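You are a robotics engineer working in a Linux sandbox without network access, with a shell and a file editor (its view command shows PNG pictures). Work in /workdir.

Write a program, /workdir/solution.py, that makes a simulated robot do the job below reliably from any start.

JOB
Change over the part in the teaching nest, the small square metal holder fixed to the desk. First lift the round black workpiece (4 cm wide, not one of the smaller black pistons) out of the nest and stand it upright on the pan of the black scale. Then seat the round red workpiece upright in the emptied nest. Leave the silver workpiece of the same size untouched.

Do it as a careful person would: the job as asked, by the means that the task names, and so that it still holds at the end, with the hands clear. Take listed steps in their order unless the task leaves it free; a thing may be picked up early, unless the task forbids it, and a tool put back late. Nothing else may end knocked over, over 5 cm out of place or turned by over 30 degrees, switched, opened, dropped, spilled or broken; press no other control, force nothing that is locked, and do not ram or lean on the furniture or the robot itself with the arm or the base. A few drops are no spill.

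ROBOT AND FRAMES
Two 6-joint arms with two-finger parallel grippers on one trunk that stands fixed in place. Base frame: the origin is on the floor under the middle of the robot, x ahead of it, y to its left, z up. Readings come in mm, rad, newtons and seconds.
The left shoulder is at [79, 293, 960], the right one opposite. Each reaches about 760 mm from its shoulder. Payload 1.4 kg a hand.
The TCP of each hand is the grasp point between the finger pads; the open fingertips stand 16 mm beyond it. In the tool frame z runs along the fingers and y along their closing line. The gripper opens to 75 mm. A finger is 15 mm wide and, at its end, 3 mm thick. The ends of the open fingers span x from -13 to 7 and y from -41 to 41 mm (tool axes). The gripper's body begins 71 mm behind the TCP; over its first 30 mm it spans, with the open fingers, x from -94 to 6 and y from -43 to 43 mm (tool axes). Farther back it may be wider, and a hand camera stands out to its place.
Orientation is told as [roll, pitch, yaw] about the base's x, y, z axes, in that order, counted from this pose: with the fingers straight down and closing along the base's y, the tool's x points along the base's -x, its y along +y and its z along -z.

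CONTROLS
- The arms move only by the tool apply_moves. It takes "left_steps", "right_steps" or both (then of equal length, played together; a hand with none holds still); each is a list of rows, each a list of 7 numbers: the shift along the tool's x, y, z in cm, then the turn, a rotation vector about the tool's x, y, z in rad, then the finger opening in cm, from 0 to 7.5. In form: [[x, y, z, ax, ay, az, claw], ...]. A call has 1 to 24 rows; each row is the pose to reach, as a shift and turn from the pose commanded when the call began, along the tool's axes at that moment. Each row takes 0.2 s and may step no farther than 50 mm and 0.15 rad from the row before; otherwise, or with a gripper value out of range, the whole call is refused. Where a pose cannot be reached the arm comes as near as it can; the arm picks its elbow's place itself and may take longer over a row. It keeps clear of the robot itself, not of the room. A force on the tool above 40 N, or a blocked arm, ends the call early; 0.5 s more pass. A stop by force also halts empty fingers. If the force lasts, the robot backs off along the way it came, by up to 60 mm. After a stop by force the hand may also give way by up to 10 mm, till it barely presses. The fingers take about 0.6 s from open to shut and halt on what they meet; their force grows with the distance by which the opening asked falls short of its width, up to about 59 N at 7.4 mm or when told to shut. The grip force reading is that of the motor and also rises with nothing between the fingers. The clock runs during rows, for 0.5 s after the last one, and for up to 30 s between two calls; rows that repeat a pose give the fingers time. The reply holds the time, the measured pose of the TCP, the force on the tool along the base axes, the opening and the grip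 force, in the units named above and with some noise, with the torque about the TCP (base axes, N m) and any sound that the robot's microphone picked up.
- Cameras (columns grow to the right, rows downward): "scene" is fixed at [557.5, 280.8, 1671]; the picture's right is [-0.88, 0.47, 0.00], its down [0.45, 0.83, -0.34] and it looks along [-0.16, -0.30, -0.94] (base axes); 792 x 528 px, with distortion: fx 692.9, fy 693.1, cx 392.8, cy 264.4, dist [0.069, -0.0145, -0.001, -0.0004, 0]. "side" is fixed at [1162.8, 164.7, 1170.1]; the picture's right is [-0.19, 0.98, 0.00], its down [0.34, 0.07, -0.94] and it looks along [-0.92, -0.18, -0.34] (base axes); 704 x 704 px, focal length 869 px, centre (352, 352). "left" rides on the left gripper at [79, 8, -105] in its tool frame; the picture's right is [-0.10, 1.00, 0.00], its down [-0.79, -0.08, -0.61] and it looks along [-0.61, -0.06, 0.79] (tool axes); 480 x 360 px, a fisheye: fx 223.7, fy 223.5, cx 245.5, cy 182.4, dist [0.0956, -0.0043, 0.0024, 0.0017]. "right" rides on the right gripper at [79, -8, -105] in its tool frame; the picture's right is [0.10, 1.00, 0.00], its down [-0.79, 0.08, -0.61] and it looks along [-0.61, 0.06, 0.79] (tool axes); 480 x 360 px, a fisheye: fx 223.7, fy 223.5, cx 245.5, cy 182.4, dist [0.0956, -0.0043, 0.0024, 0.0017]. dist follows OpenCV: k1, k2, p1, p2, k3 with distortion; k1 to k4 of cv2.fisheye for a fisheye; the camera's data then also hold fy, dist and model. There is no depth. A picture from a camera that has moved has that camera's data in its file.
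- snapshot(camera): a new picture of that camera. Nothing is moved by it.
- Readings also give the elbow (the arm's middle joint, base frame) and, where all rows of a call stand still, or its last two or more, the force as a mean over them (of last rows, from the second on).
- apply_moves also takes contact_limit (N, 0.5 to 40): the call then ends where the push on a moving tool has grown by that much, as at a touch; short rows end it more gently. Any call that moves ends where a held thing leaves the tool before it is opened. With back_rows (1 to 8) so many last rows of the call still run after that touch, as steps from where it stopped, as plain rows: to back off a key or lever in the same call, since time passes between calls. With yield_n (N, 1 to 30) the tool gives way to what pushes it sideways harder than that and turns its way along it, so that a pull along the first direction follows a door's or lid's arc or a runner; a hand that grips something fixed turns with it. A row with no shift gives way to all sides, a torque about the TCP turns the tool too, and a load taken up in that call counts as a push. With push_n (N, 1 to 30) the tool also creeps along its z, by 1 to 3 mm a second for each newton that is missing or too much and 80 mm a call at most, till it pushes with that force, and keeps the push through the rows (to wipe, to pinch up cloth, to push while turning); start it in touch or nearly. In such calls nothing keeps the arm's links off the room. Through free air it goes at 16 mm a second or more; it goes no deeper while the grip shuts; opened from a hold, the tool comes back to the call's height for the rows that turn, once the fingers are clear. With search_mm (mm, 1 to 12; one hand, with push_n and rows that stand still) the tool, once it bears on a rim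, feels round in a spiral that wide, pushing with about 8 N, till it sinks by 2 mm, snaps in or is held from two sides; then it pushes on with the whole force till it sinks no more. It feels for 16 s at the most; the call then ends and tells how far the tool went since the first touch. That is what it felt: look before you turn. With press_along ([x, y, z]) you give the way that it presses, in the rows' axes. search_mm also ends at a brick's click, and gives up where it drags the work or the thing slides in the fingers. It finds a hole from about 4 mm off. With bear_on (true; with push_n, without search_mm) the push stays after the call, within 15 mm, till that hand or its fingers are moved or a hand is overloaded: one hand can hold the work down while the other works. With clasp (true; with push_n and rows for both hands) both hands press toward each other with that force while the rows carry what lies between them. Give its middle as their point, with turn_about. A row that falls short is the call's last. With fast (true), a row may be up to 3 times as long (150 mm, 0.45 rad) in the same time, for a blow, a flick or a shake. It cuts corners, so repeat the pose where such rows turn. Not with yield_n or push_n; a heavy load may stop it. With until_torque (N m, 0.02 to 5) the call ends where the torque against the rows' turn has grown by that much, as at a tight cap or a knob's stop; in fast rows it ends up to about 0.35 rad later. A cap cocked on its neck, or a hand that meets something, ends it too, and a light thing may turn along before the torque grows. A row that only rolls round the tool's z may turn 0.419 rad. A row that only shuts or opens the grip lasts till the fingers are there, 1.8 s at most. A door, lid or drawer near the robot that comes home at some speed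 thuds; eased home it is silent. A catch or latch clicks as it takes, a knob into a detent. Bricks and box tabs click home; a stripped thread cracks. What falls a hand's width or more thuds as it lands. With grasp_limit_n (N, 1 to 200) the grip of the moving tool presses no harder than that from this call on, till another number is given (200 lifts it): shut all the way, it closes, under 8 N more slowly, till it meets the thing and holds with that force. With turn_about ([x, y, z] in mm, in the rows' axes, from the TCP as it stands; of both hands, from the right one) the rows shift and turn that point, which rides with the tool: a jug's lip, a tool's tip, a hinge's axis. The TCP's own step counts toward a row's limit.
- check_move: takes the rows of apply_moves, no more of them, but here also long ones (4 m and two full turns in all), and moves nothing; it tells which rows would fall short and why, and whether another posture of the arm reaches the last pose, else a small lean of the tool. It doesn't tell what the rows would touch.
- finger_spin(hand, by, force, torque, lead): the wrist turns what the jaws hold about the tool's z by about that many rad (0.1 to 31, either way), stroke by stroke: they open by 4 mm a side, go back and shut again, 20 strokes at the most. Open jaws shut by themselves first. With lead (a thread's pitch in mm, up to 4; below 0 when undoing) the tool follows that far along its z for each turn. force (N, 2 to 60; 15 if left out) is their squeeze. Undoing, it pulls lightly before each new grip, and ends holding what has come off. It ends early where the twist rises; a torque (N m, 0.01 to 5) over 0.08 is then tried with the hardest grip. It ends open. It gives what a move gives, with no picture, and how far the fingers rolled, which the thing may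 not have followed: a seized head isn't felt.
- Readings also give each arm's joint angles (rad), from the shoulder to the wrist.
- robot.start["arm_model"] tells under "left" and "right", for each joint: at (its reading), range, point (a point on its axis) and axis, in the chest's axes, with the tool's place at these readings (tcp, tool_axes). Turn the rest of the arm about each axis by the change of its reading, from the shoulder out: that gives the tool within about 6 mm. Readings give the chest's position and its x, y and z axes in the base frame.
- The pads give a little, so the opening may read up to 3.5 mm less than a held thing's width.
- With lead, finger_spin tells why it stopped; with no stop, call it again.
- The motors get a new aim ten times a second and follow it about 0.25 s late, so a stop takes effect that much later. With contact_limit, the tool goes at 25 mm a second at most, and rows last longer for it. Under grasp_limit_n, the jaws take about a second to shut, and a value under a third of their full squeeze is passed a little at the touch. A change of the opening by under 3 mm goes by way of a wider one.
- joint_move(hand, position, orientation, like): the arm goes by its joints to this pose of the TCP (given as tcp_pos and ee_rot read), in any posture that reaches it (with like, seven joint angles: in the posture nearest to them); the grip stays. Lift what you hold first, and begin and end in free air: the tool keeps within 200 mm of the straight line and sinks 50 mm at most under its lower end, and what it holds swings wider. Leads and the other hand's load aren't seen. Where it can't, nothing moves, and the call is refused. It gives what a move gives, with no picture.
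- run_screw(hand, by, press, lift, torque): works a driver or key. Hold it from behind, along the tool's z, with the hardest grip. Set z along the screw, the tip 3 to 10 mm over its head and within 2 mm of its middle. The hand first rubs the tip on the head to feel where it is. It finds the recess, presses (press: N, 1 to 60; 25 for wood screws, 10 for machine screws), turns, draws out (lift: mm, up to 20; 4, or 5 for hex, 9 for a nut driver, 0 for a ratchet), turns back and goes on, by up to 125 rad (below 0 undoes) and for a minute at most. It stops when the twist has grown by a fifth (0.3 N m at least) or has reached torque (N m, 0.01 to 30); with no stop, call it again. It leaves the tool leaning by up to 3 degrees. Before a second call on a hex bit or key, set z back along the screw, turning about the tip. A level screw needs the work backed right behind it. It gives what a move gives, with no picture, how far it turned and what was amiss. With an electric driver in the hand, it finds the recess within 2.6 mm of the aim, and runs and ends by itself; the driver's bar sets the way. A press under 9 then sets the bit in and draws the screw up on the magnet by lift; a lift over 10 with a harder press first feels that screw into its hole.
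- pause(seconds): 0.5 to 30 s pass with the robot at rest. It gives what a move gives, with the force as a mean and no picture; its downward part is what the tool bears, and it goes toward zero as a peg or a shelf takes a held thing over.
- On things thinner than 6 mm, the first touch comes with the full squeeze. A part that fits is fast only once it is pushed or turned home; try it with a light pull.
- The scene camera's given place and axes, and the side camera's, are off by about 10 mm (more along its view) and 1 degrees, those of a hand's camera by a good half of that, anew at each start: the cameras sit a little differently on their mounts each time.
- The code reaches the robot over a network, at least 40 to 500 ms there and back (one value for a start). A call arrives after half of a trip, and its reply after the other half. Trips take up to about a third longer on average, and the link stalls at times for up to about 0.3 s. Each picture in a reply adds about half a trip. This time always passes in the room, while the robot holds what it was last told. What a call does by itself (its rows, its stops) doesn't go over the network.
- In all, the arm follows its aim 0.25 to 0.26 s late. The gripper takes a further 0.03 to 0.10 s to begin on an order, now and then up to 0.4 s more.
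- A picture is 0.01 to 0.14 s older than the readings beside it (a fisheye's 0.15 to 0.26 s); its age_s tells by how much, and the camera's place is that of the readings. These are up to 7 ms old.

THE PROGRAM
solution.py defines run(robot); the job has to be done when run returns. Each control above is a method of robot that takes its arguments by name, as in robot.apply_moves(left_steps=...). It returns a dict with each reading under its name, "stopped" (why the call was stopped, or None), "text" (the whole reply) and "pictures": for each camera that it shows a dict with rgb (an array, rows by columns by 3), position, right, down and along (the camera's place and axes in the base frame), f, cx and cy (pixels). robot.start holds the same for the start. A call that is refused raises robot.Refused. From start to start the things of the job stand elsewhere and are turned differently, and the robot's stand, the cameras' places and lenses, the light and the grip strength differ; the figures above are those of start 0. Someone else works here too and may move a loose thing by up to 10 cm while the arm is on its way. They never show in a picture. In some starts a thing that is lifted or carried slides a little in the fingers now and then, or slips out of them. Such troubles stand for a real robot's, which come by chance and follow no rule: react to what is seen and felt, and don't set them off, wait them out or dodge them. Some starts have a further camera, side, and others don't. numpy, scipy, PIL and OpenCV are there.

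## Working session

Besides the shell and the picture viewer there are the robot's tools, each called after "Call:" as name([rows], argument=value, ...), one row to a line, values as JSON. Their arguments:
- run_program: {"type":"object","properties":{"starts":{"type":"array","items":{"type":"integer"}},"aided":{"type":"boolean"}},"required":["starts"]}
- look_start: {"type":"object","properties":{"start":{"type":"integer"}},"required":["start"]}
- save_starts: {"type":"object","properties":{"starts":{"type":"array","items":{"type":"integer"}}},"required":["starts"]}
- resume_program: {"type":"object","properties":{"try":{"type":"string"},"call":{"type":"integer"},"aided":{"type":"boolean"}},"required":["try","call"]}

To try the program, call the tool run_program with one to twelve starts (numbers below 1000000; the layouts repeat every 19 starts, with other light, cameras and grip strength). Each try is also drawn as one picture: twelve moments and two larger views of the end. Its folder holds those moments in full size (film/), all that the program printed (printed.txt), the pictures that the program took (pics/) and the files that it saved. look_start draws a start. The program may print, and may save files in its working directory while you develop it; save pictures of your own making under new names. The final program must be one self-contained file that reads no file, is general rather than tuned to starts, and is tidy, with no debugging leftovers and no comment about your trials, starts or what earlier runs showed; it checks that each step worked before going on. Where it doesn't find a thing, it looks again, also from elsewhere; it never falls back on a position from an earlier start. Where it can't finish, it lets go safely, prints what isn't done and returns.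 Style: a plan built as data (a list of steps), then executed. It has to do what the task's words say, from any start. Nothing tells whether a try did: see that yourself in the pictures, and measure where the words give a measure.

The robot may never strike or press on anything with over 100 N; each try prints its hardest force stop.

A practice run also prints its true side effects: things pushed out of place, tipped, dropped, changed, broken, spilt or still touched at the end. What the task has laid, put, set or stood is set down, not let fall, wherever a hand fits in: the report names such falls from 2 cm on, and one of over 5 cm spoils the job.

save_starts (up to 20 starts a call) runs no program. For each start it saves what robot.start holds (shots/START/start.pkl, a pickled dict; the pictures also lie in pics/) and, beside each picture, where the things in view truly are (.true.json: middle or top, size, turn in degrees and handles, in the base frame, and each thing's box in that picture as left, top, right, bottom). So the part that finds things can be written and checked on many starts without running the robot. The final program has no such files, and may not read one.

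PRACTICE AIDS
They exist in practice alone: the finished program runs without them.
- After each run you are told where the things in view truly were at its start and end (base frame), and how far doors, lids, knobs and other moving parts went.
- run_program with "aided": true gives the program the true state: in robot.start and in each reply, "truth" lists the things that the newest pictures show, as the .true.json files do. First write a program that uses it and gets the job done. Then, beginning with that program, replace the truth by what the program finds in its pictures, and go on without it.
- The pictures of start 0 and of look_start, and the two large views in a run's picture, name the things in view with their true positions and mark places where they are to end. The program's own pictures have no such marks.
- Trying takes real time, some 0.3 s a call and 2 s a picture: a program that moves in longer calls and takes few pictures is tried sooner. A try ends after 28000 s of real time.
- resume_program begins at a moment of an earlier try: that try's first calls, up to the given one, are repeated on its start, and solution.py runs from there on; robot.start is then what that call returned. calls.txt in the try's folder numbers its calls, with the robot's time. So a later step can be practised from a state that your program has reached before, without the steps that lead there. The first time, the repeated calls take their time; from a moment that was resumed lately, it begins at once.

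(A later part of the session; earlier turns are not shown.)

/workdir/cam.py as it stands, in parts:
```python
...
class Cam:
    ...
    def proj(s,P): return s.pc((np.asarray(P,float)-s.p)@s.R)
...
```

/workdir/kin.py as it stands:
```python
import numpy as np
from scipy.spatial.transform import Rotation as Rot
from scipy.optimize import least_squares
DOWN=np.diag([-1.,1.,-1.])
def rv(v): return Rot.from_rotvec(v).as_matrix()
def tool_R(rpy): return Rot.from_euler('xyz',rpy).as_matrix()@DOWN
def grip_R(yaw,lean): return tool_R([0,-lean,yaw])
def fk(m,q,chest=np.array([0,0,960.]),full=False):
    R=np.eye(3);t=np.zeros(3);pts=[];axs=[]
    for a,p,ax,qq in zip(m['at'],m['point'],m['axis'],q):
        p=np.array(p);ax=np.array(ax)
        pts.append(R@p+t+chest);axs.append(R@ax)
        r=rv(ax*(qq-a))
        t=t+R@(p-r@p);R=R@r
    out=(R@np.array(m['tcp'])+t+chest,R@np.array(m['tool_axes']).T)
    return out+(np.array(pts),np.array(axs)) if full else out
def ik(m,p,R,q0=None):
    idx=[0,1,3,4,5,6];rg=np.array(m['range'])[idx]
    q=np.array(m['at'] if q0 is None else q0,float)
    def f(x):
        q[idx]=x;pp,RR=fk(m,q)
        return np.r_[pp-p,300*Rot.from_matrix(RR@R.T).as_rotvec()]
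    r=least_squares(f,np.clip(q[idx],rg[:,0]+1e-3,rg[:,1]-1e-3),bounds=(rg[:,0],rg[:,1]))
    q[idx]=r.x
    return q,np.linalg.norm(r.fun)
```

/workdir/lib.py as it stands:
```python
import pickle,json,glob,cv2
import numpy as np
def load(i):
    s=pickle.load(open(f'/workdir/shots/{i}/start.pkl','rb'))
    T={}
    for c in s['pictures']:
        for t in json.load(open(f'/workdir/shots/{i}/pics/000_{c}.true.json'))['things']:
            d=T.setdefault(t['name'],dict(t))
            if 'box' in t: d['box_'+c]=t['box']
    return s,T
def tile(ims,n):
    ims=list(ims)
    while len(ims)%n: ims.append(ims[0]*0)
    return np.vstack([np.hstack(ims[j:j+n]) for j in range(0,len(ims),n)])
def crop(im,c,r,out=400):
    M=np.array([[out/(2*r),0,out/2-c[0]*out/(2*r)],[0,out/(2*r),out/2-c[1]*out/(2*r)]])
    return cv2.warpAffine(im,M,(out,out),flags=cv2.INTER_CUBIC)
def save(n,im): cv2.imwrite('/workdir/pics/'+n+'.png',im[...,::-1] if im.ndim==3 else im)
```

Call:
run_program(starts=[0,2,3,8,13,15], aided=true)

```text
start 0: the program ran to its end; ended at 28 s after 35 calls; force stops 0; side effects: none; picture: runs/004_start0/film.png
truly, at the start (base frame, mm): black workpiece middle [585.0, 35.0, 799.0], turned -90.0 degrees; parts scale pan top [548.0, -105.0, 768.0], turned -90.0 degrees; red workpiece middle [483.0, 130.0, 762.0], turned -30.0 degrees; teaching nest on the desk top [585.0, 35.0, 788.0], turned -90.0 degrees; silver workpiece middle [411.0, 271.0, 762.0], turned 92.0 degrees; parts scale tare button middle [444.0, -160.0, 769.0], slid to -0.0 (shut 0.0, open 2.0); parts scale middle [530.0, -105.0, 759.0], turned -90.0 degrees; marker pen middle [640.0, 100.0, 759.0], turned -2.0 degrees; silver piston middle [697.0, 15.0, 764.0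], turned -90.0 degrees
truly, at the end (base frame, mm): black workpiece middle [585.0, 35.0, 799.0], turned -90.0 degrees; parts scale pan top [548.0, -105.0, 768.0], turned -90.0 degrees; red workpiece middle [483.0, 130.0, 762.0], turned -30.0 degrees; teaching nest on the desk top [585.0, 35.0, 788.0], turned -90.0 degrees; silver workpiece middle [411.0, 271.0, 762.0], turned 92.0 degrees; marker pen middle [640.0, 100.0, 759.0], turned -2.0 degrees; silver piston middle [697.0, 15.0, 764.0], turned -90.0 degrees; parts scale middle [530.0, -105.0, 759.0], turned -90.0 degrees; silver piston middle [697.0, -35.0, 764.0], turned -90.0 degrees; yellow piston tray middle [720.0, -10.0, 758.0], turned -90.0 degrees; black piston middle [743.0, 15.0, 764.0], turned -90.0 degrees; white weighing dish middle [775.0, 105.0, 756.0], turned -90.0 degrees; parts scale tare button middle [444.0, -160.0, 769.0], slid to -0.0 (shut 0.0, open 2.0); black piston middle [743.0, -35.0, 764.0], turned -90.0 degrees; cross screwdriver middle [585.0, -540.0, 765.0], turned -87.0 degrees; grey workpiece pallet middle [645.0, -300.0, 756.0], turned -90.0 degrees
truly, parts that move: parts scale tare button slides from 0 (shut) to 2 (open) mm: -0 at the start, -0 to -0 on the way, -0 at the end; feed key slides from 0 (shut) to 2 (open) mm: -0 at the start, -0 to -0 on the way, -0 at the end
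lean 31
 t 4.6 cmd [470. 200. 900.] err [-0.1 -0.9  2.3] [-0.4 -0.4  0.1] F [-3.3, 1.6, 0.0] gap 55.1 0.0 None []
nest t 6.8 cmd [476.5  89.8 949.4] err [ 0.3 -1.  -5.1] [0.  1.1 0.4] F [5.3, -2.0, 1.7] gap 75.1 0.1 None []
nest t 8.6 cmd [538.4  58.5 894.3] err [-1.1  1.   3.5] [-0.2 -0.   0.2] F [-6.6, 4.3, -0.3] gap 75.1 0.0 None []
nest t 10.2 cmd [569.6  42.8 864.3] err [-0.2 -0.4  5.3] [-0.5 -0.8  0.2] F [-6.8, 3.7, -0.6] gap 55.1 0.1 None []
nest t 11.6 cmd [583.   36.  849.3] err [ 0.3 -0.4  6.4] [-0.5 -0.8  0.2] F [-7.8, 4.1, 0.1] gap 55.1 0.1 None []
nest t 13.4 cmd [583.   36.  889.3] err [ 0.2 -0.2  8. ] [-0.6 -0.9  0.2] F [-8.9, 3.3, -1.4] gap 74.8 0.1 None []
pan t 15.2 cmd [531.3 -78.6 889.3] err [ 3.7 18.5 -3.9] [0.4 0.5 1.7] F [0.0, -0.5, -0.1] gap 74.8 0.1 None []
pan t 16.8 cmd [531.3 -78.6 829.3] err [  4.8  18.1 -10.1] [0.4 0.5 1.7] F [11.4, -9.2, -1.1] gap 54.8 0.0 None []
pan t 18.7 cmd [484.5 -41.  889.3] err [ 4.8 15.9 -6.6] [0.3 0.6 1.7] F [4.1, -3.3, -0.5] gap 74.8 0.0 None []
red t 21.1 cmd [480.9 130.8 911.3] err [-0.3 14.5 -5.2] [0.3 0.4 1.6] F [4.7, -3.2, 0.0] gap 74.8 0.1 None []
red t 22.7 cmd [453.1 142.  871.3] err [-0.4 13.3 -4.2] [0.3 0.6 1.7] F [4.4, -1.1, -1.0] gap 74.8 0.0 None []
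red t 24.3 cmd [467.  136.4 836.3] err [-1.6 14.4  1.6] [ 0.1 -0.   1.6] F [-2.3, 0.7, 0.9] gap 74.8 0.1 None []
red t 25.7 cmd [480.9 130.8 816.3] err [-3.1 15.2  0.8] [ 0.1 -0.   1.6] F [-4.7, 1.2, -0.2] gap 54.9 0.0 None []
red t 27.6 cmd [480.9 130.8 901.3] err [-1.7 15.9 -6.7] [0.2 0.3 1.7] F [-1.8, -0.3, -1.9] gap 74.9 0.1 None []

start 2: the program ran to its end; ended at 36 s after 35 calls; force stops 0; side effects: none; picture: runs/004_start2/film.png
truly, at the start (base frame, mm): black workpiece middle [685.0, 30.0, 799.0], turned 84.0 degrees; parts scale pan top [648.0, -105.0, 768.0], turned -90.0 degrees; red workpiece middle [467.0, 51.0, 762.0], turned -68.0 degrees; teaching nest on the desk top [685.0, 35.0, 788.0], turned -90.0 degrees; silver workpiece middle [428.0, 214.0, 762.0], turned 90.0 degrees; parts scale tare button middle [544.0, -160.0, 769.0], slid to -0.0 (shut 0.0, open 2.0); parts scale middle [630.0, -105.0, 759.0], turned -90.0 degrees
truly, at the end (base frame, mm): black workpiece middle [685.0, 30.0, 799.0], turned 84.0 degrees; parts scale pan top [648.0, -105.0, 768.0], turned -90.0 degrees; red workpiece middle [467.0, 51.0, 762.0], turned -68.0 degrees; teaching nest on the desk top [685.0, 35.0, 788.0], turned -90.0 degrees; silver workpiece middle [428.0, 214.0, 762.0], turned 90.0 degrees; parts scale tare button middle [544.0, -160.0, 769.0], slid to -0.0 (shut 0.0, open 2.0); parts scale middle [630.0, -105.0, 759.0], turned -90.0 degrees; marker pen middle [740.0, 100.0, 759.0], turned -2.0 degrees; silver piston middle [797.0, 15.0, 764.0], turned -90.0 degrees; silver piston middle [797.0, -35.0, 764.0], turned -90.0 degrees; yellow piston tray middle [820.0, -10.0, 758.0], turned -90.0 degrees;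 black piston middle [843.0, 15.0, 764.0], turned -90.0 degrees; black piston middle [843.0, -35.0, 764.0], turned -90.0 degrees; white weighing dish middle [875.0, 105.0, 756.0], turned -90.0 degrees
truly, parts that move: parts scale tare button slides from 0 (shut) to 2 (open) mm: -0 at the start, -0 to -0 on the way, -0 at the end; feed key slides from 0 (shut) to 2 (open) mm: -0 at the start, -0 to -0 on the way, -0 at the end
lean 51
 t 5.9 cmd [470. 200. 900.] err [ 1.2 -0.3  0.3] [-0.1 -0.3  0.3] F [0.3, -0.8, 0.7] gap 55.2 0.1 None []
nest t 8.7 cmd [573.1  82.4 949.4] err [ 0.5  2.5 -0.8] [0.  0.1 0.5] F [-6.9, 3.1, -2.4] gap 75.1 0.1 None []
nest t 11.0 cmd [631.6  57.7 892.5] err [2.9 1.5 0.4] [ 0.1 -0.2  0.2] F [5.9, -2.8, 1.3] gap 75.1 0.1 None []
nest t 13.0 cmd [663.8  44.  862.5] err [1.3 1.8 6.1] [-0.3 -1.   0.2] F [-7.7, 4.1, -0.1] gap 54.9 0.0 None []
nest t 14.8 cmd [677.6  38.1 847.5] err [-1.1  2.2  4.2] [-0.2 -0.7  0.1] F [-8.6, 4.3, 0.2] gap 54.9 0.1 None []
nest t 17.1 cmd [677.6  38.1 887.5] err [-0.4  2.3  2. ] [-0.1 -0.5  0.2] F [-7.9, 3.5, -1.5] gap 75.3 0.0 None []
pan t 19.7 cmd [626.3 -75.6 887.5] err [ -3.7   3.2 -11.6] [0.8 1.4 0.2] F [-7.4, 5.1, -4.0] gap 75.3 0.0 None []
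pan t 21.9 cmd [626.3 -75.6 827.5] err [-0.9  0.7 -5.3] [0.2 0.5 0.2] F [7.8, -4.8, -1.2] gap 55.0 0.1 None []
pan t 24.4 cmd [576.3 -42.4 887.5] err [ 0.9  0.1 -6.8] [0.4 0.7 0.1] F [4.8, -3.1, -0.2] gap 74.9 0.0 None []
red t 27.2 cmd [460.2  55.2 909.5] err [-1.5 -0.8 -6.4] [0.5 0.7 0.1] F [3.9, -3.4, -0.9] gap 74.9 0.0 None []
red t 29.1 cmd [434.6  70.8 869.5] err [-1.  -0.8 -3.5] [0.2 0.5 0.1] F [2.7, -2.0, -0.4] gap 74.9 0.1 None []
red t 31.1 cmd [447.4  63.  834.5] err [-5.3  1.8  0.1] [0.2 0.5 0.1] F [-3.5, 0.7, 1.1] gap 74.9 0.1 None []
red t 32.9 cmd [460.2  55.2 814.5] err [-5.3  2.7  0.6] [0.1 0.5 0.1] F [-3.3, 0.3, 1.6] gap 55.0 0.0 None []
red t 35.5 cmd [460.2  55.2 899.5] err [-3.3  0.7 -7.6] [ 0.4  0.8 -0. ] F [-0.3, -0.7, -2.3] gap 75.1 0.1 None []

start 3: the program ran to its end; ended at 46 s after 35 calls; force stops 0; side effects: none; picture: runs/004_start3/film.png
truly, at the start (base frame, mm): black workpiece middle [635.0, 85.0, 799.0], turned -90.0 degrees; parts scale pan top [598.0, -55.0, 768.0], turned -90.0 degrees; red workpiece middle [502.0, 269.0, 762.0], turned 36.0 degrees; teaching nest on the desk top [635.0, 85.0, 788.0], turned -90.0 degrees; silver workpiece middle [561.0, 162.0, 762.0], turned -53.0 degrees; parts scale tare button middle [494.0, -110.0, 769.0], slid to -0.0 (shut 0.0, open 2.0); parts scale middle [580.0, -55.0, 759.0], turned -90.0 degrees; marker pen middle [690.0, 150.0, 759.0], turned -2.0 degrees
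truly, at the end (base frame, mm): black workpiece middle [635.0, 85.0, 799.0], turned -90.0 degrees; parts scale pan top [598.0, -55.0, 768.0], turned -90.0 degrees; red workpiece middle [502.0, 269.0, 762.0], turned 36.0 degrees; teaching nest on the desk top [635.0, 85.0, 788.0], turned -90.0 degrees; silver workpiece middle [561.0, 162.0, 762.0], turned -53.0 degrees; marker pen middle [690.0, 150.0, 759.0], turned -2.0 degrees; silver piston middle [747.0, 65.0, 764.0], turned -90.0 degrees; parts scale middle [580.0, -55.0, 759.0], turned -90.0 degrees; white weighing dish middle [825.0, 155.0, 756.0], turned -90.0 degrees; parts scale tare button middle [494.0, -110.0, 769.0], slid to -0.0 (shut 0.0, open 2.0); silver piston middle [747.0, 15.0, 764.0], turned -90.0 degrees; yellow piston tray middle [770.0, 40.0, 758.0], turned -90.0 degrees; black piston middle [793.0, 65.0, 764.0], turned -90.0 degrees; black piston middle [793.0, 15.0, 764.0], turned -90.0 degrees; cross screwdriver middle [635.0, -490.0, 765.0], turned -87.0 degrees
truly, parts that move: parts scale tare button slides from 0 (shut) to 2 (open) mm: -0 at the start, -0 to -0 on the way, -0 at the end; feed key slides from 0 (shut) to 2 (open) mm: -0 at the start, -0 to -0 on the way, -0 at the end
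lean 35
 t 6.9 cmd [470. 200. 900.] err [-0.6  1.1  3.5] [ 0.1 -0.3  0.3] F [-1.8, 0.2, -0.6] gap 55.0 0.0 None []
nest t 10.1 cmd [521.2 127.6 949.4] err [-1.5  3.7 -6.9] [0.3 1.2 0.2] F [2.8, -0.8, 0.1] gap 75.0 0.0 None []
nest t 12.8 cmd [584.9 103.7 894.1] err [-3.8  2.9  2.3] [0.2 0.5 0.2] F [-6.3, 2.7, -0.8] gap 75.0 0.1 None []
nest t 15.2 cmd [617.7  91.5 864.1] err [-0.7  0.8  6.3] [-0.2 -0.4  0.2] F [-3.1, 2.0, 1.2] gap 55.0 0.1 None []
nest t 17.5 cmd [631.8  86.2 849.1] err [ 2.1 -0.4  8.9] [-0.3 -0.7  0.2] F [2.2, -1.4, 1.0] gap 55.0 0.2 None []
nest t 20.7 cmd [631.8  86.2 889.1] err [ -4.7   2.5 -21. ] [1.2 3.1 0.2] F [10.7, -3.7, -0.8] gap 74.8 0.1 None []
pan t 23.9 cmd [580.1 -28.2 889.1] err [ -7.9   4.7 -20.4] [ 1.7  3.  -0. ] F [2.0, -1.0, -1.4] gap 74.8 0.0 None []
pan t 26.6 cmd [580.1 -28.2 829.1] err [ 3.1 -2.8 11.4] [-0.9 -1.3 -0. ] F [-12.9, 7.9, -0.5] gap 55.0 0.1 None []
pan t 30.2 cmd [529.3   3.9 889.1] err [ -3.3   1.  -12.2] [ 0.6  1.2 -0.1] F [-3.2, 2.5, -3.2] gap 75.1 0.0 None []
red t 34.1 cmd [498.6 269.2 911.1] err [-0.2  2.2 -3.4] [0.2 0.5 0.5] F [4.1, -0.7, -0.6] gap 75.1 0.1 None []
red t 36.8 cmd [468.6 271.3 871.1] err [-0.6  1.4 -1.8] [0.2 0.7 0.5] F [4.9, -0.9, -0.6] gap 75.1 0.1 None []
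red t 39.4 cmd [483.6 270.3 836.1] err [0.4 1.5 6.3] [ 0.1 -0.4  0.5] F [0.2, 0.0, 2.0] gap 75.1 0.1 None []
red t 41.8 cmd [498.6 269.2 816.1] err [-6.3  1.9  1.5] [0.1 0.8 0.2] F [-3.8, -0.6, 1.0] gap 55.2 0.1 None []
red t 45.2 cmd [498.6 269.2 901.1] err [-0.3  0.2 -5.2] [0.1 0.8 0.1] F [-0.9, 0.5, -2.3] gap 75.0 0.0 None []

start 8: the program ran to its end; ended at 29 s after 35 calls; force stops 0; side effects: none; picture: runs/004_start8/film.png
truly, at the start (base frame, mm): black workpiece middle [585.0, -15.0, 799.0], turned -90.0 degrees; parts scale pan top [548.0, -155.0, 768.0], turned -90.0 degrees; red workpiece middle [436.0, 129.0, 762.0], turned -91.0 degrees; teaching nest on the desk top [585.0, -15.0, 788.0], turned -90.0 degrees; silver workpiece middle [375.0, 244.0, 762.0], turned -135.0 degrees; parts scale tare button middle [444.0, -210.0, 769.0], slid to -0.0 (shut 0.0, open 2.0); parts scale middle [530.0, -155.0, 759.0], turned -90.0 degrees; marker pen middle [640.0, 50.0, 759.0], turned -2.0 degrees; silver piston middle [697.0, -85.0, 764.0], turned -90.0 degrees
truly, at the end (base frame, mm): black workpiece middle [585.0, -15.0, 799.0], turned -90.0 degrees; parts scale pan top [548.0, -155.0, 768.0], turned -90.0 degrees; red workpiece middle [436.0, 129.0, 762.0], turned -91.0 degrees; teaching nest on the desk top [585.0, -15.0, 788.0], turned -90.0 degrees; silver workpiece middle [375.0, 244.0, 762.0], turned -135.0 degrees; marker pen middle [640.0, 50.0, 759.0], turned -2.0 degrees; parts scale tare button middle [444.0, -210.0, 769.0], slid to -0.0 (shut 0.0, open 2.0); parts scale middle [530.0, -155.0, 759.0], turned -90.0 degrees; silver piston middle [697.0, -35.0, 764.0], turned -90.0 degrees; silver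 piston middle [697.0, -85.0, 764.0], turned -90.0 degrees; yellow piston tray middle [720.0, -60.0, 758.0], turned -90.0 degrees; white weighing dish middle [775.0, 55.0, 756.0], turned -90.0 degrees; black piston middle [743.0, -35.0, 764.0], turned -90.0 degrees; black piston middle [743.0, -85.0, 764.0], turned -90.0 degrees; grey workpiece pallet middle [645.0, -350.0, 756.0], turned -90.0 degrees
truly, parts that move: parts scale tare button slides from 0 (shut) to 2 (open) mm: -0 at the start, -0 to -0 on the way, -0 at the end; feed key slides from 0 (shut) to 2 (open) mm: -0 at the start, -0 to -0 on the way, -0 at the end
lean 39
 t 4.7 cmd [470. 200. 900.] err [ 0.3 -0.5  2.8] [-0.3 -0.6  0.3] F [-5.7, 1.7, -1.2] gap 54.7 0.1 None []
nest t 7.1 cmd [480.8  47.5 949.4] err [-1.5  2.5 -6.6] [0.6 1.1 0.3] F [2.8, -1.3, -0.3] gap 75.0 0.0 None []
nest t 8.9 cmd [538.2  13.1 893.8] err [0.5 1.9 8. ] [-0.3 -0.5  0.4] F [-0.8, 0.8, 0.7] gap 75.0 0.1 None []
nest t 10.5 cmd [568.2  -4.9 863.8] err [1.7 2.2 5.5] [-0.3 -0.7  0.2] F [-6.1, 3.4, 0.2] gap 54.9 0.1 None []
nest t 11.8 cmd [581.  -12.6 848.8] err [1.3 1.8 5.4] [-0.2 -0.6  0.2] F [-8.2, 4.6, -0.3] gap 54.9 0.0 None []
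nest t 13.6 cmd [581.  -12.6 888.8] err [ 0.4  3.3 -6.4] [0.2 0.3 0.2] F [-1.7, 1.8, -1.1] gap 75.1 0.1 None []
pan t 15.8 cmd [ 529.6 -126.9  888.8] err [1.1 2.  4.3] [-0.5 -0.5  0.2] F [-5.3, 5.3, 0.3] gap 75.1 0.1 None []
pan t 17.4 cmd [ 529.6 -126.9  828.8] err [ -1.8   2.8 -15.5] [1.2 1.5 0.1] F [13.0, -11.2, -1.8] gap 55.2 0.1 None []
pan t 19.4 cmd [485.2 -86.5 888.8] err [ -0.9   2.2 -10.8] [0.8 1.  0.2] F [-0.2, 0.0, -1.7] gap 75.0 0.0 None []
red t 22.1 cmd [431.8 130.9 910.8] err [ 0.2  0.6 -1.5] [0.3 0.5 0.2] F [2.9, -1.7, 0.1] gap 75.0 0.2 None []
red t 23.8 cmd [404.5 143.3 870.8] err [-1.   0.4 -1.9] [0.4 0.6 0.3] F [3.4, -2.2, -1.3] gap 75.0 0.1 None []
red t 25.4 cmd [418.1 137.1 835.8] err [-2.   0.5  1.7] [0.2 0.2 0.3] F [-3.0, 1.1, 0.6] gap 75.0 0.1 None []
red t 26.8 cmd [431.8 130.9 815.8] err [-1.2 -0.2  2.6] [0.1 0.3 0.2] F [-1.6, -0.5, 1.3] gap 54.9 0.0 None []
red t 28.7 cmd [431.8 130.9 900.8] err [-0.3  0.6 -6.4] [0.4 0.9 0.2] F [0.0, 0.3, -3.6] gap 75.0 0.0 None []

start 13: the program ran to its end; ended at 31 s after 35 calls; force stops 0; side effects: none; picture: runs/004_start13/film.png
truly, at the start (base frame, mm): black workpiece middle [685.0, -15.0, 799.0], turned -90.0 degrees; parts scale pan top [648.0, -155.0, 768.0], turned -90.0 degrees; red workpiece middle [539.0, 2.0, 762.0], turned 76.0 degrees; teaching nest on the desk top [685.0, -15.0, 788.0], turned -90.0 degrees; silver workpiece middle [515.0, 260.0, 762.0], turned 158.0 degrees; parts scale tare button middle [544.0, -210.0, 769.0], slid to -0.0 (shut 0.0, open 2.0); parts scale middle [630.0, -155.0, 759.0], turned -90.0 degrees
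truly, at the end (base frame, mm): black workpiece middle [685.0, -15.0, 799.0], turned -90.0 degrees; parts scale pan top [648.0, -155.0, 768.0], turned -90.0 degrees; red workpiece middle [539.0, 2.0, 762.0], turned 76.0 degrees; teaching nest on the desk top [685.0, -15.0, 788.0], turned -90.0 degrees; silver workpiece middle [515.0, 260.0, 762.0], turned 158.0 degrees; parts scale middle [630.0, -155.0, 759.0], turned -90.0 degrees; marker pen middle [740.0, 50.0, 759.0], turned -2.0 degrees; parts scale tare button middle [544.0, -210.0, 769.0], slid to -0.0 (shut 0.0, open 2.0); silver piston middle [797.0, -35.0, 764.0], turned -90.0 degrees; silver piston middle [797.0, -85.0, 764.0], turned -90.0 degrees; yellow piston tray middle [820.0, -60.0, 758.0], turned -90.0 degrees; black piston middle [843.0, -35.0, 764.0], turned -90.0 degrees; black piston middle [843.0, -85.0, 764.0], turned -90.0 degrees; white weighing dish middle [875.0, 55.0, 756.0], turned -90.0 degrees
truly, parts that move: parts scale tare button slides from 0 (shut) to 2 (open) mm: -0 at the start, -0 to -0 on the way, -0 at the end; feed key slides from 0 (shut) to 2 (open) mm: -0 at the start, -0 to -0 on the way, -0 at the end
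lean 59
 t 5.4 cmd [470. 200. 900.] err [-0.4  1.7  0.6] [ 0.1 -0.2  0.4] F [-3.9, 2.0, -1.1] gap 54.9 0.1 None []
nest t 7.7 cmd [576.5  39.7 949.4] err [-16.5  26.6  -3.7] [0.8 2.7 2.4] F [-2.0, 0.4, 0.6] gap 75.0 0.1 None []
nest t 10.2 cmd [631.3  12.1 891.2] err [-18.8  27.  -14.2] [1.  3.5 2.4] F [3.5, -0.4, 0.6] gap 75.0 0.0 None []
nest t 11.9 cmd [662.6  -3.7 861.2] err [-22.4  28.6  -7.4] [0.6 2.5 2.4] F [-5.9, 2.8, 0.8] gap 55.1 0.0 None []
nest t 13.4 cmd [676.  -10.5 846.2] err [-23.4  29.5  -8. ] [0.6 2.4 2.4] F [-7.4, 3.2, 0.8] gap 55.1 0.0 None []
nest t 15.3 cmd [676.  -10.5 886.2] err [-25.5  30.7 -33.1] [1.9 4.9 2.5] F [0.9, 0.1, -3.4] gap 75.0 0.0 None []
pan t 17.6 cmd [ 624.9 -123.9  886.2] err [-15.7  27.8  -7.9] [0.8 2.7 2.3] F [-6.6, 4.6, 0.7] gap 75.0 0.0 None []
pan t 19.3 cmd [ 624.9 -123.9  826.2] err [-17.   27.4  -5. ] [0.7 2.6 2.3] F [0.6, -0.3, 1.2] gap 55.2 0.1 None []
pan t 21.4 cmd [576.9 -87.9 886.2] err [-16.7  25.8 -16.7] [1.4 3.4 2.1] F [3.1, -2.5, -0.3] gap 75.1 0.1 None []
red t 23.5 cmd [530.4   7.3 908.2] err [-19.5  22.5 -11.3] [1.5 3.9 2.1] F [4.4, -2.6, -1.3] gap 75.1 0.0 None []
red t 25.2 cmd [504.9  23.2 868.2] err [-22.5  22.8  -8.6] [1.5 4.  2.1] F [2.6, -2.0, -2.3] gap 75.1 0.1 None []
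red t 26.9 cmd [517.7  15.3 833.2] err [-26.1  25.2  -5. ] [1.2 3.6 2. ] F [-3.4, 2.0, 2.0] gap 75.1 0.0 None []
red t 28.4 cmd [530.4   7.3 813.2] err [-27.8  26.5  -6.2] [1.2 3.6 2.1] F [-3.2, 0.6, 1.1] gap 55.2 0.0 None []
red t 30.5 cmd [530.4   7.3 898.2] err [-21.3  23.  -13.4] [1.3 3.7 2.1] F [-0.8, 0.4, -1.2] gap 74.9 0.1 None []

start 15: the program ran to its end; ended at 29 s after 35 calls; force stops 0; side effects: none; picture: runs/004_start15/film.png
truly, at the start (base frame, mm): black workpiece middle [679.0, 31.0, 799.0], turned 13.0 degrees; parts scale pan top [648.0, -105.0, 768.0], turned -90.0 degrees; red workpiece middle [420.0, 115.0, 762.0], turned -15.0 degrees; teaching nest on the desk top [685.0, 35.0, 788.0], turned -90.0 degrees; silver workpiece middle [540.0, 302.0, 762.0], turned 28.0 degrees; parts scale tare button middle [544.0, -160.0, 769.0], slid to -0.0 (shut 0.0, open 2.0); parts scale middle [630.0, -105.0, 759.0], turned -90.0 degrees
truly, at the end (base frame, mm): black workpiece middle [679.0, 31.0, 799.0], turned 13.0 degrees; parts scale pan top [648.0, -105.0, 768.0], turned -90.0 degrees; red workpiece middle [420.0, 115.0, 762.0], turned -15.0 degrees; teaching nest on the desk top [685.0, 35.0, 788.0], turned -90.0 degrees; silver workpiece middle [540.0, 302.0, 762.0], turned 28.0 degrees; parts scale tare button middle [544.0, -160.0, 769.0], slid to -0.0 (shut 0.0, open 2.0); parts scale middle [630.0, -105.0, 759.0], turned -90.0 degrees; marker pen middle [740.0, 100.0, 759.0], turned -2.0 degrees; silver piston middle [797.0, 15.0, 764.0], turned -90.0 degrees; silver piston middle [797.0, -35.0, 764.0], turned -90.0 degrees
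truly, parts that move: parts scale tare button slides from 0 (shut) to 2 (open) mm: -0 at the start, -0 to -0 on the way, -0 at the end; feed key slides from 0 (shut) to 2 (open) mm: -0 at the start, -0 to -0 on the way, -0 at the end
lean 51
 t 5.0 cmd [470. 200. 900.] err [-1.  -1.7  0.8] [-0.3 -0.1  0.1] F [0.4, 0.2, -0.2] gap 55.0 0.1 None []
nest t 7.3 cmd [573.1  82.4 949.4] err [-0.   1.8  3.1] [-0.3 -0.1  0.3] F [0.3, 0.4, 0.6] gap 74.7 0.2 None []
nest t 9.3 cmd [631.6  57.7 892.5] err [2.5 1.4 1.6] [0.  0.  0.3] F [-2.0, 0.5, 0.0] gap 74.7 0.0 None []
nest t 10.9 cmd [663.8  44.  862.5] err [1.7 1.7 7.4] [-0.3 -0.7  0.3] F [-7.9, 3.6, -0.4] gap 54.7 0.1 None []
nest t 12.2 cmd [677.6  38.1 847.5] err [2.3 1.  7.2] [-0.3 -0.7  0.3] F [-8.8, 4.3, -0.5] gap 54.7 0.0 None []
nest t 13.9 cmd [677.6  38.1 887.5] err [ -0.7   2.8 -13.4] [0.5 0.9 0.3] F [-1.2, 0.0, -1.9] gap 75.0 0.2 None []
pan t 16.1 cmd [626.3 -75.6 887.5] err [0.7 1.1 6.6] [-0.3 -0.4  0.2] F [-7.1, 3.4, -0.6] gap 75.0 0.2 None []
pan t 17.8 cmd [626.3 -75.6 827.5] err [ 2.6 -0.4 12.2] [-0.5 -0.6  0.2] F [-1.0, 0.6, 1.2] gap 55.1 0.1 None []
pan t 19.7 cmd [576.3 -42.4 887.5] err [ 0.1  1.3 -7. ] [0.3 0.4 0.3] F [5.1, -2.9, 0.1] gap 74.8 0.0 None []
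red t 22.5 cmd [412.9 118.7 909.5] err [ 1.1 -2.2 -0.1] [0.1 0.1 0.1] F [2.4, -2.5, 0.8] gap 74.8 0.1 None []
red t 24.1 cmd [386.2 132.4 869.5] err [-0.3 -1.   1.1] [0.2 0.5 0.2] F [1.7, -1.5, 0.0] gap 74.8 0.0 None []
red t 25.6 cmd [399.5 125.5 834.5] err [-0.7 -0.1  3.5] [-0.   0.   0.3] F [-0.6, -1.0, 1.8] gap 74.8 0.1 None []
red t 26.9 cmd [412.9 118.7 814.5] err [-3.4  1.9 -0.1] [0.3 0.7 0. ] F [-2.6, 0.8, 1.4] gap 54.9 0.0 None []
red t 28.9 cmd [412.9 118.7 899.5] err [-2.5  2.6 -4.1] [0.3 0.8 0.1] F [1.8, -0.7, -2.4] gap 74.7 0.1 None []
```

```bash
cd /workdir; python3 - <<'E'
from lib import *
from kin import *
np.set_printoptions(precision=0,suppress=True,linewidth=150)
idx=[0,1,3,4,5,6]
for st in (0,13):
    L=pickle.load(open(f'runs/004_start{st}/log.pkl','rb'))
    for r in L:
        for l in r['text'].split('\n'):
            if 'reach' in l or 'short' in l: print(st,l[:300])
for st in (3,15):
    L=pickle.load(open(f'runs/004_start{st}/log.pkl','rb'));m=L[0]['arm_model']['left'];pq=None
    for r in L:
        if r['kind']!='move':continue
        qm,_=ik(m,np.array(r['left_tcp_pos']),tool_R(r['left_ee_rot']),r['left_joint angles'])
        qc,e=ik(m,*r['cmd'],qm)
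        if pq is not None and r['tag']!='red': print(st,r['tag'],'q',1e3*qm[idx[1:4]],'dcmd',1e3*(qc-pq)[idx],'cmd-q',1e3*(qc-qm)[idx])
        pq=qc
ims=[]
for st in (0,2,3,15):
    L=pickle.load(open(f'runs/004_start{st}/log.pkl','rb'))
    S=[r['pictures']['left']['rgb'] for r in L if r['kind']=='snap' and r['tag']=='nest' and 'left' in r['pictures']]
    ims+=[crop(s,(245,105),105,390)[::-1,::-1] for s in S[:4]]
save('a',tile(ims,4))
E
```

```text
0 left hand out of reach, approached as far as the arm can: row 5 (row 5: the arm can't take that pose from this posture; short by 17.0 mm and 0.035 rad)
13 left hand out of reach, approached as far as the arm can: row 7 (row 7: the arm can't take that pose from this posture; short by 31.0 mm and 0.07 rad)
3  q [ 690. 1186. 1161.] dcmd [ 0.  0. -0.  0. -0. -0.] cmd-q [ 2. 11. -4. -2. -3. -3.]
3 nest q [ 586. 1240.  838.] dcmd [ 121. -126.   54. -328.   -4.  -37.] cmd-q [  7. -11.  -3.  -8.   3.   3.]
3 nest q [ 779. 1146.  615.] dcmd [   0.  218. -103. -226.   -0.    0.] cmd-q [  2.  14. -12. -11.  -0.  -0.]
3 nest q [980. 891. 653.] dcmd [   0.  206. -255.   49.    0.    0.] cmd-q [  1.  18. -12.   1.   0.  -2.]
3 nest q [1103.  709.  706.] dcmd [   0.  111. -153.   42.    0.    0.] cmd-q [  1.   7.  16. -10.   0.  -2.]
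3 nest q [1227.  397.  964.] dcmd [  -0.   28. -214.  186.    0.    0.] cmd-q [  1. -89. 113. -83.  -2.  -2.]
3 pan q [1267.  313. 1010.] dcmd [ 205.   97. -194.   97.    0.    0.] cmd-q [  0. -31.   4. -32.   2.  -1.]
3 pan q [1134.  725.  644.] dcmd [   0.  -82.  402. -320.    0.    0.] cmd-q [-1. 21. -7. 14.  1. -1.]
3 pan q [ 786. 1206.  562.] dcmd [  -0. -384.  474.  -90.   -0.   -0.] cmd-q [ -1. -15. -13.   6.   2.   0.]
15  q [ 694. 1190. 1154.] dcmd [-0.  0. -0.  0. -0.  0.] cmd-q [-3.  7. -8.  4.  3. -6.]
15 nest q [ 980.  520. 1138.] dcmd [ 164.  285. -663.  -23.   -4.  -37.] cmd-q [ 4.  6. -0. -3.  2. -4.]
15 nest q [ 846. 1187.  218.] dcmd [  -0. -147.  686. -929.    0.   -0.] cmd-q [  3.  -6.  18. -12.  -1.  -1.]
15 nest q [1032.  946.  260.] dcmd [  -0.  207. -264.   57.   -0.   -0.] cmd-q [ 3. 14. -5.  4. -2. -1.]
15 nest q [1148.  783.  307.] dcmd [  -0.  111. -156.   45.   -0.   -0.] cmd-q [ 2.  9.  2.  1. -2. -2.]
15 nest q [1153.  677.  440.] dcmd [  -0.  -20. -120.  140.   -0.   -0.] cmd-q [  3. -16. -11.   9.  -2.  -0.]
15 pan q [1223.  476.  543.] dcmd [ 185.  104. -204.  101.   -0.   -0.] cmd-q [  2.  18. -15.   6.  -0.  -2.]
15 pan q [1235.  671.  331.] dcmd [   0.    5.  228. -233.   -0.    0.] cmd-q [  2.  11.  18. -15.  -0.  -2.]
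15 pan q [ 850. 1229.  181.] dcmd [   0. -407.  538. -130.    0.    0.] cmd-q [  1. -11.  -3.   5.  -3.  -2.]
```

View /workdir/pics/a.png

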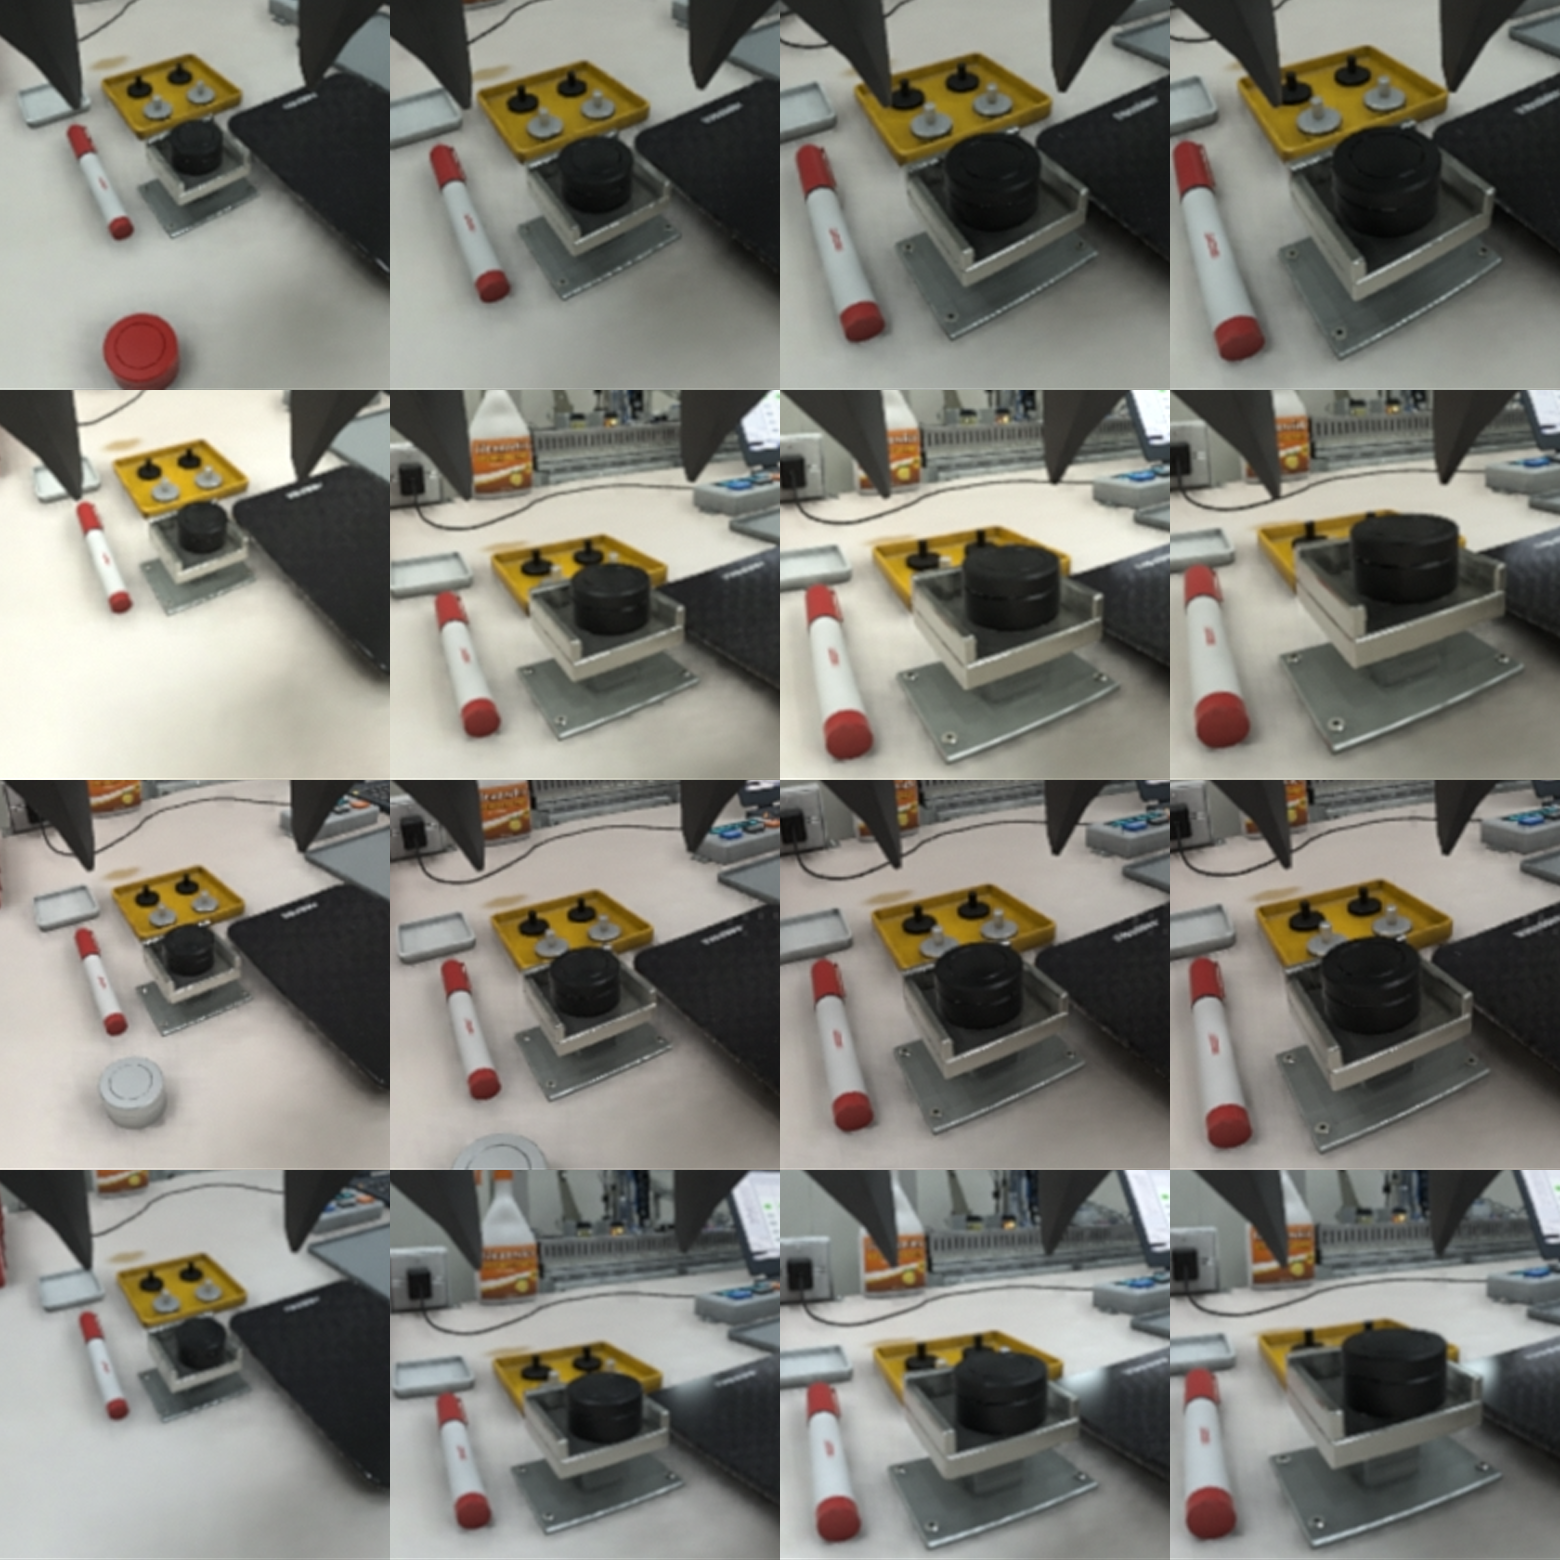

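```bash
cd /workdir; python3 - <<'E'
from lib import *
from cam import *
ims=[]
for st in (0,3,15):
    L=pickle.load(open(f'runs/004_start{st}/log.pkl','rb'))
    for i,r in enumerate(L):
        if r['kind']!='snap': last=r;continue
        if r['tag']=='cal':
            c=Cam(r['pictures']['left']);tp=np.array(last['left_tcp_pos']);R=tool_R(last['left_ee_rot'])
            print(st,np.round(R.T@(c.p-tp),2),np.round(R.T@c.R,4).T.tolist(),c.f,c.c,c.k)
    r=[r for r in L if r['tag']=='cal'][0];c=Cam(r['pictures']['left']);last=L[1];tp=np.array(last['left_tcp_pos']);R=tool_R(last['left_ee_rot'])
    im=c.rgb[125:225,130:380];im=cv2.resize(np.uint8(255*(im/255.)**.6),None,fx=5,fy=5,interpolation=cv2.INTER_CUBIC)
    for sg in(-1,1):
        P=np.array([[7,37.5*sg,-30],[7,37.5*sg,16],[-5,37.5*sg,16],[-45,37.5*sg,-26]])
        uv=(c.proj(P@R.T+tp)-[130,125]+.5)*5
        cv2.polylines(im,[np.int32(uv)],False,(0,255,0),1)
    ims.append(im[:400])
save('a',tile(ims,1))
E
```

```text
0 [  78.95    6.79 -104.79] [[-0.0988, 0.9951, -0.0023], [-0.7867, -0.0795, -0.6122], [-0.6093, -0.0587, 0.7907]] [223.7 223.5] [245.5 182.4] [ 0.0956 -0.0043  0.0024  0.0017]
0 [  79.36    7.38 -104.8 ] [[-0.0959, 0.9954, -0.0008], [-0.7868, -0.0763, -0.6124], [-0.6097, -0.0581, 0.7905]] [223.7 223.5] [245.5 182.4] [ 0.0956 -0.0043  0.0024  0.0017]
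3 [  78.23    7.75 -104.83] [[-0.0966, 0.9953, -0.0007], [-0.7849, -0.0766, -0.6149], [-0.6121, -0.0588, 0.7886]] [223.7 223.5] [245.5 182.4] [ 0.0956 -0.0043  0.0024  0.0017]
3 [  78.45    7.91 -104.58] [[-0.0984, 0.9951, -0.0005], [-0.7866, -0.0781, -0.6125], [-0.6096, -0.0599, 0.7904]] [223.7 223.5] [245.5 182.4] [ 0.0956 -0.0043  0.0024  0.0017]
15 [  77.88    8.45 -103.5 ] [[-0.0954, 0.9954, 0.0008], [-0.7865, -0.0748, -0.613], [-0.6102, -0.0591, 0.7901]] [223.7 223.5] [245.5 182.4] [ 0.0956 -0.0043  0.0024  0.0017]
15 [  77.77    7.82 -103.68] [[-0.0984, 0.9951, 0.0001], [-0.7865, -0.0777, -0.6127], [-0.6097, -0.0604, 0.7904]] [223.7 223.5] [245.5 182.4] [ 0.0956 -0.0043  0.0024  0.0017]
```

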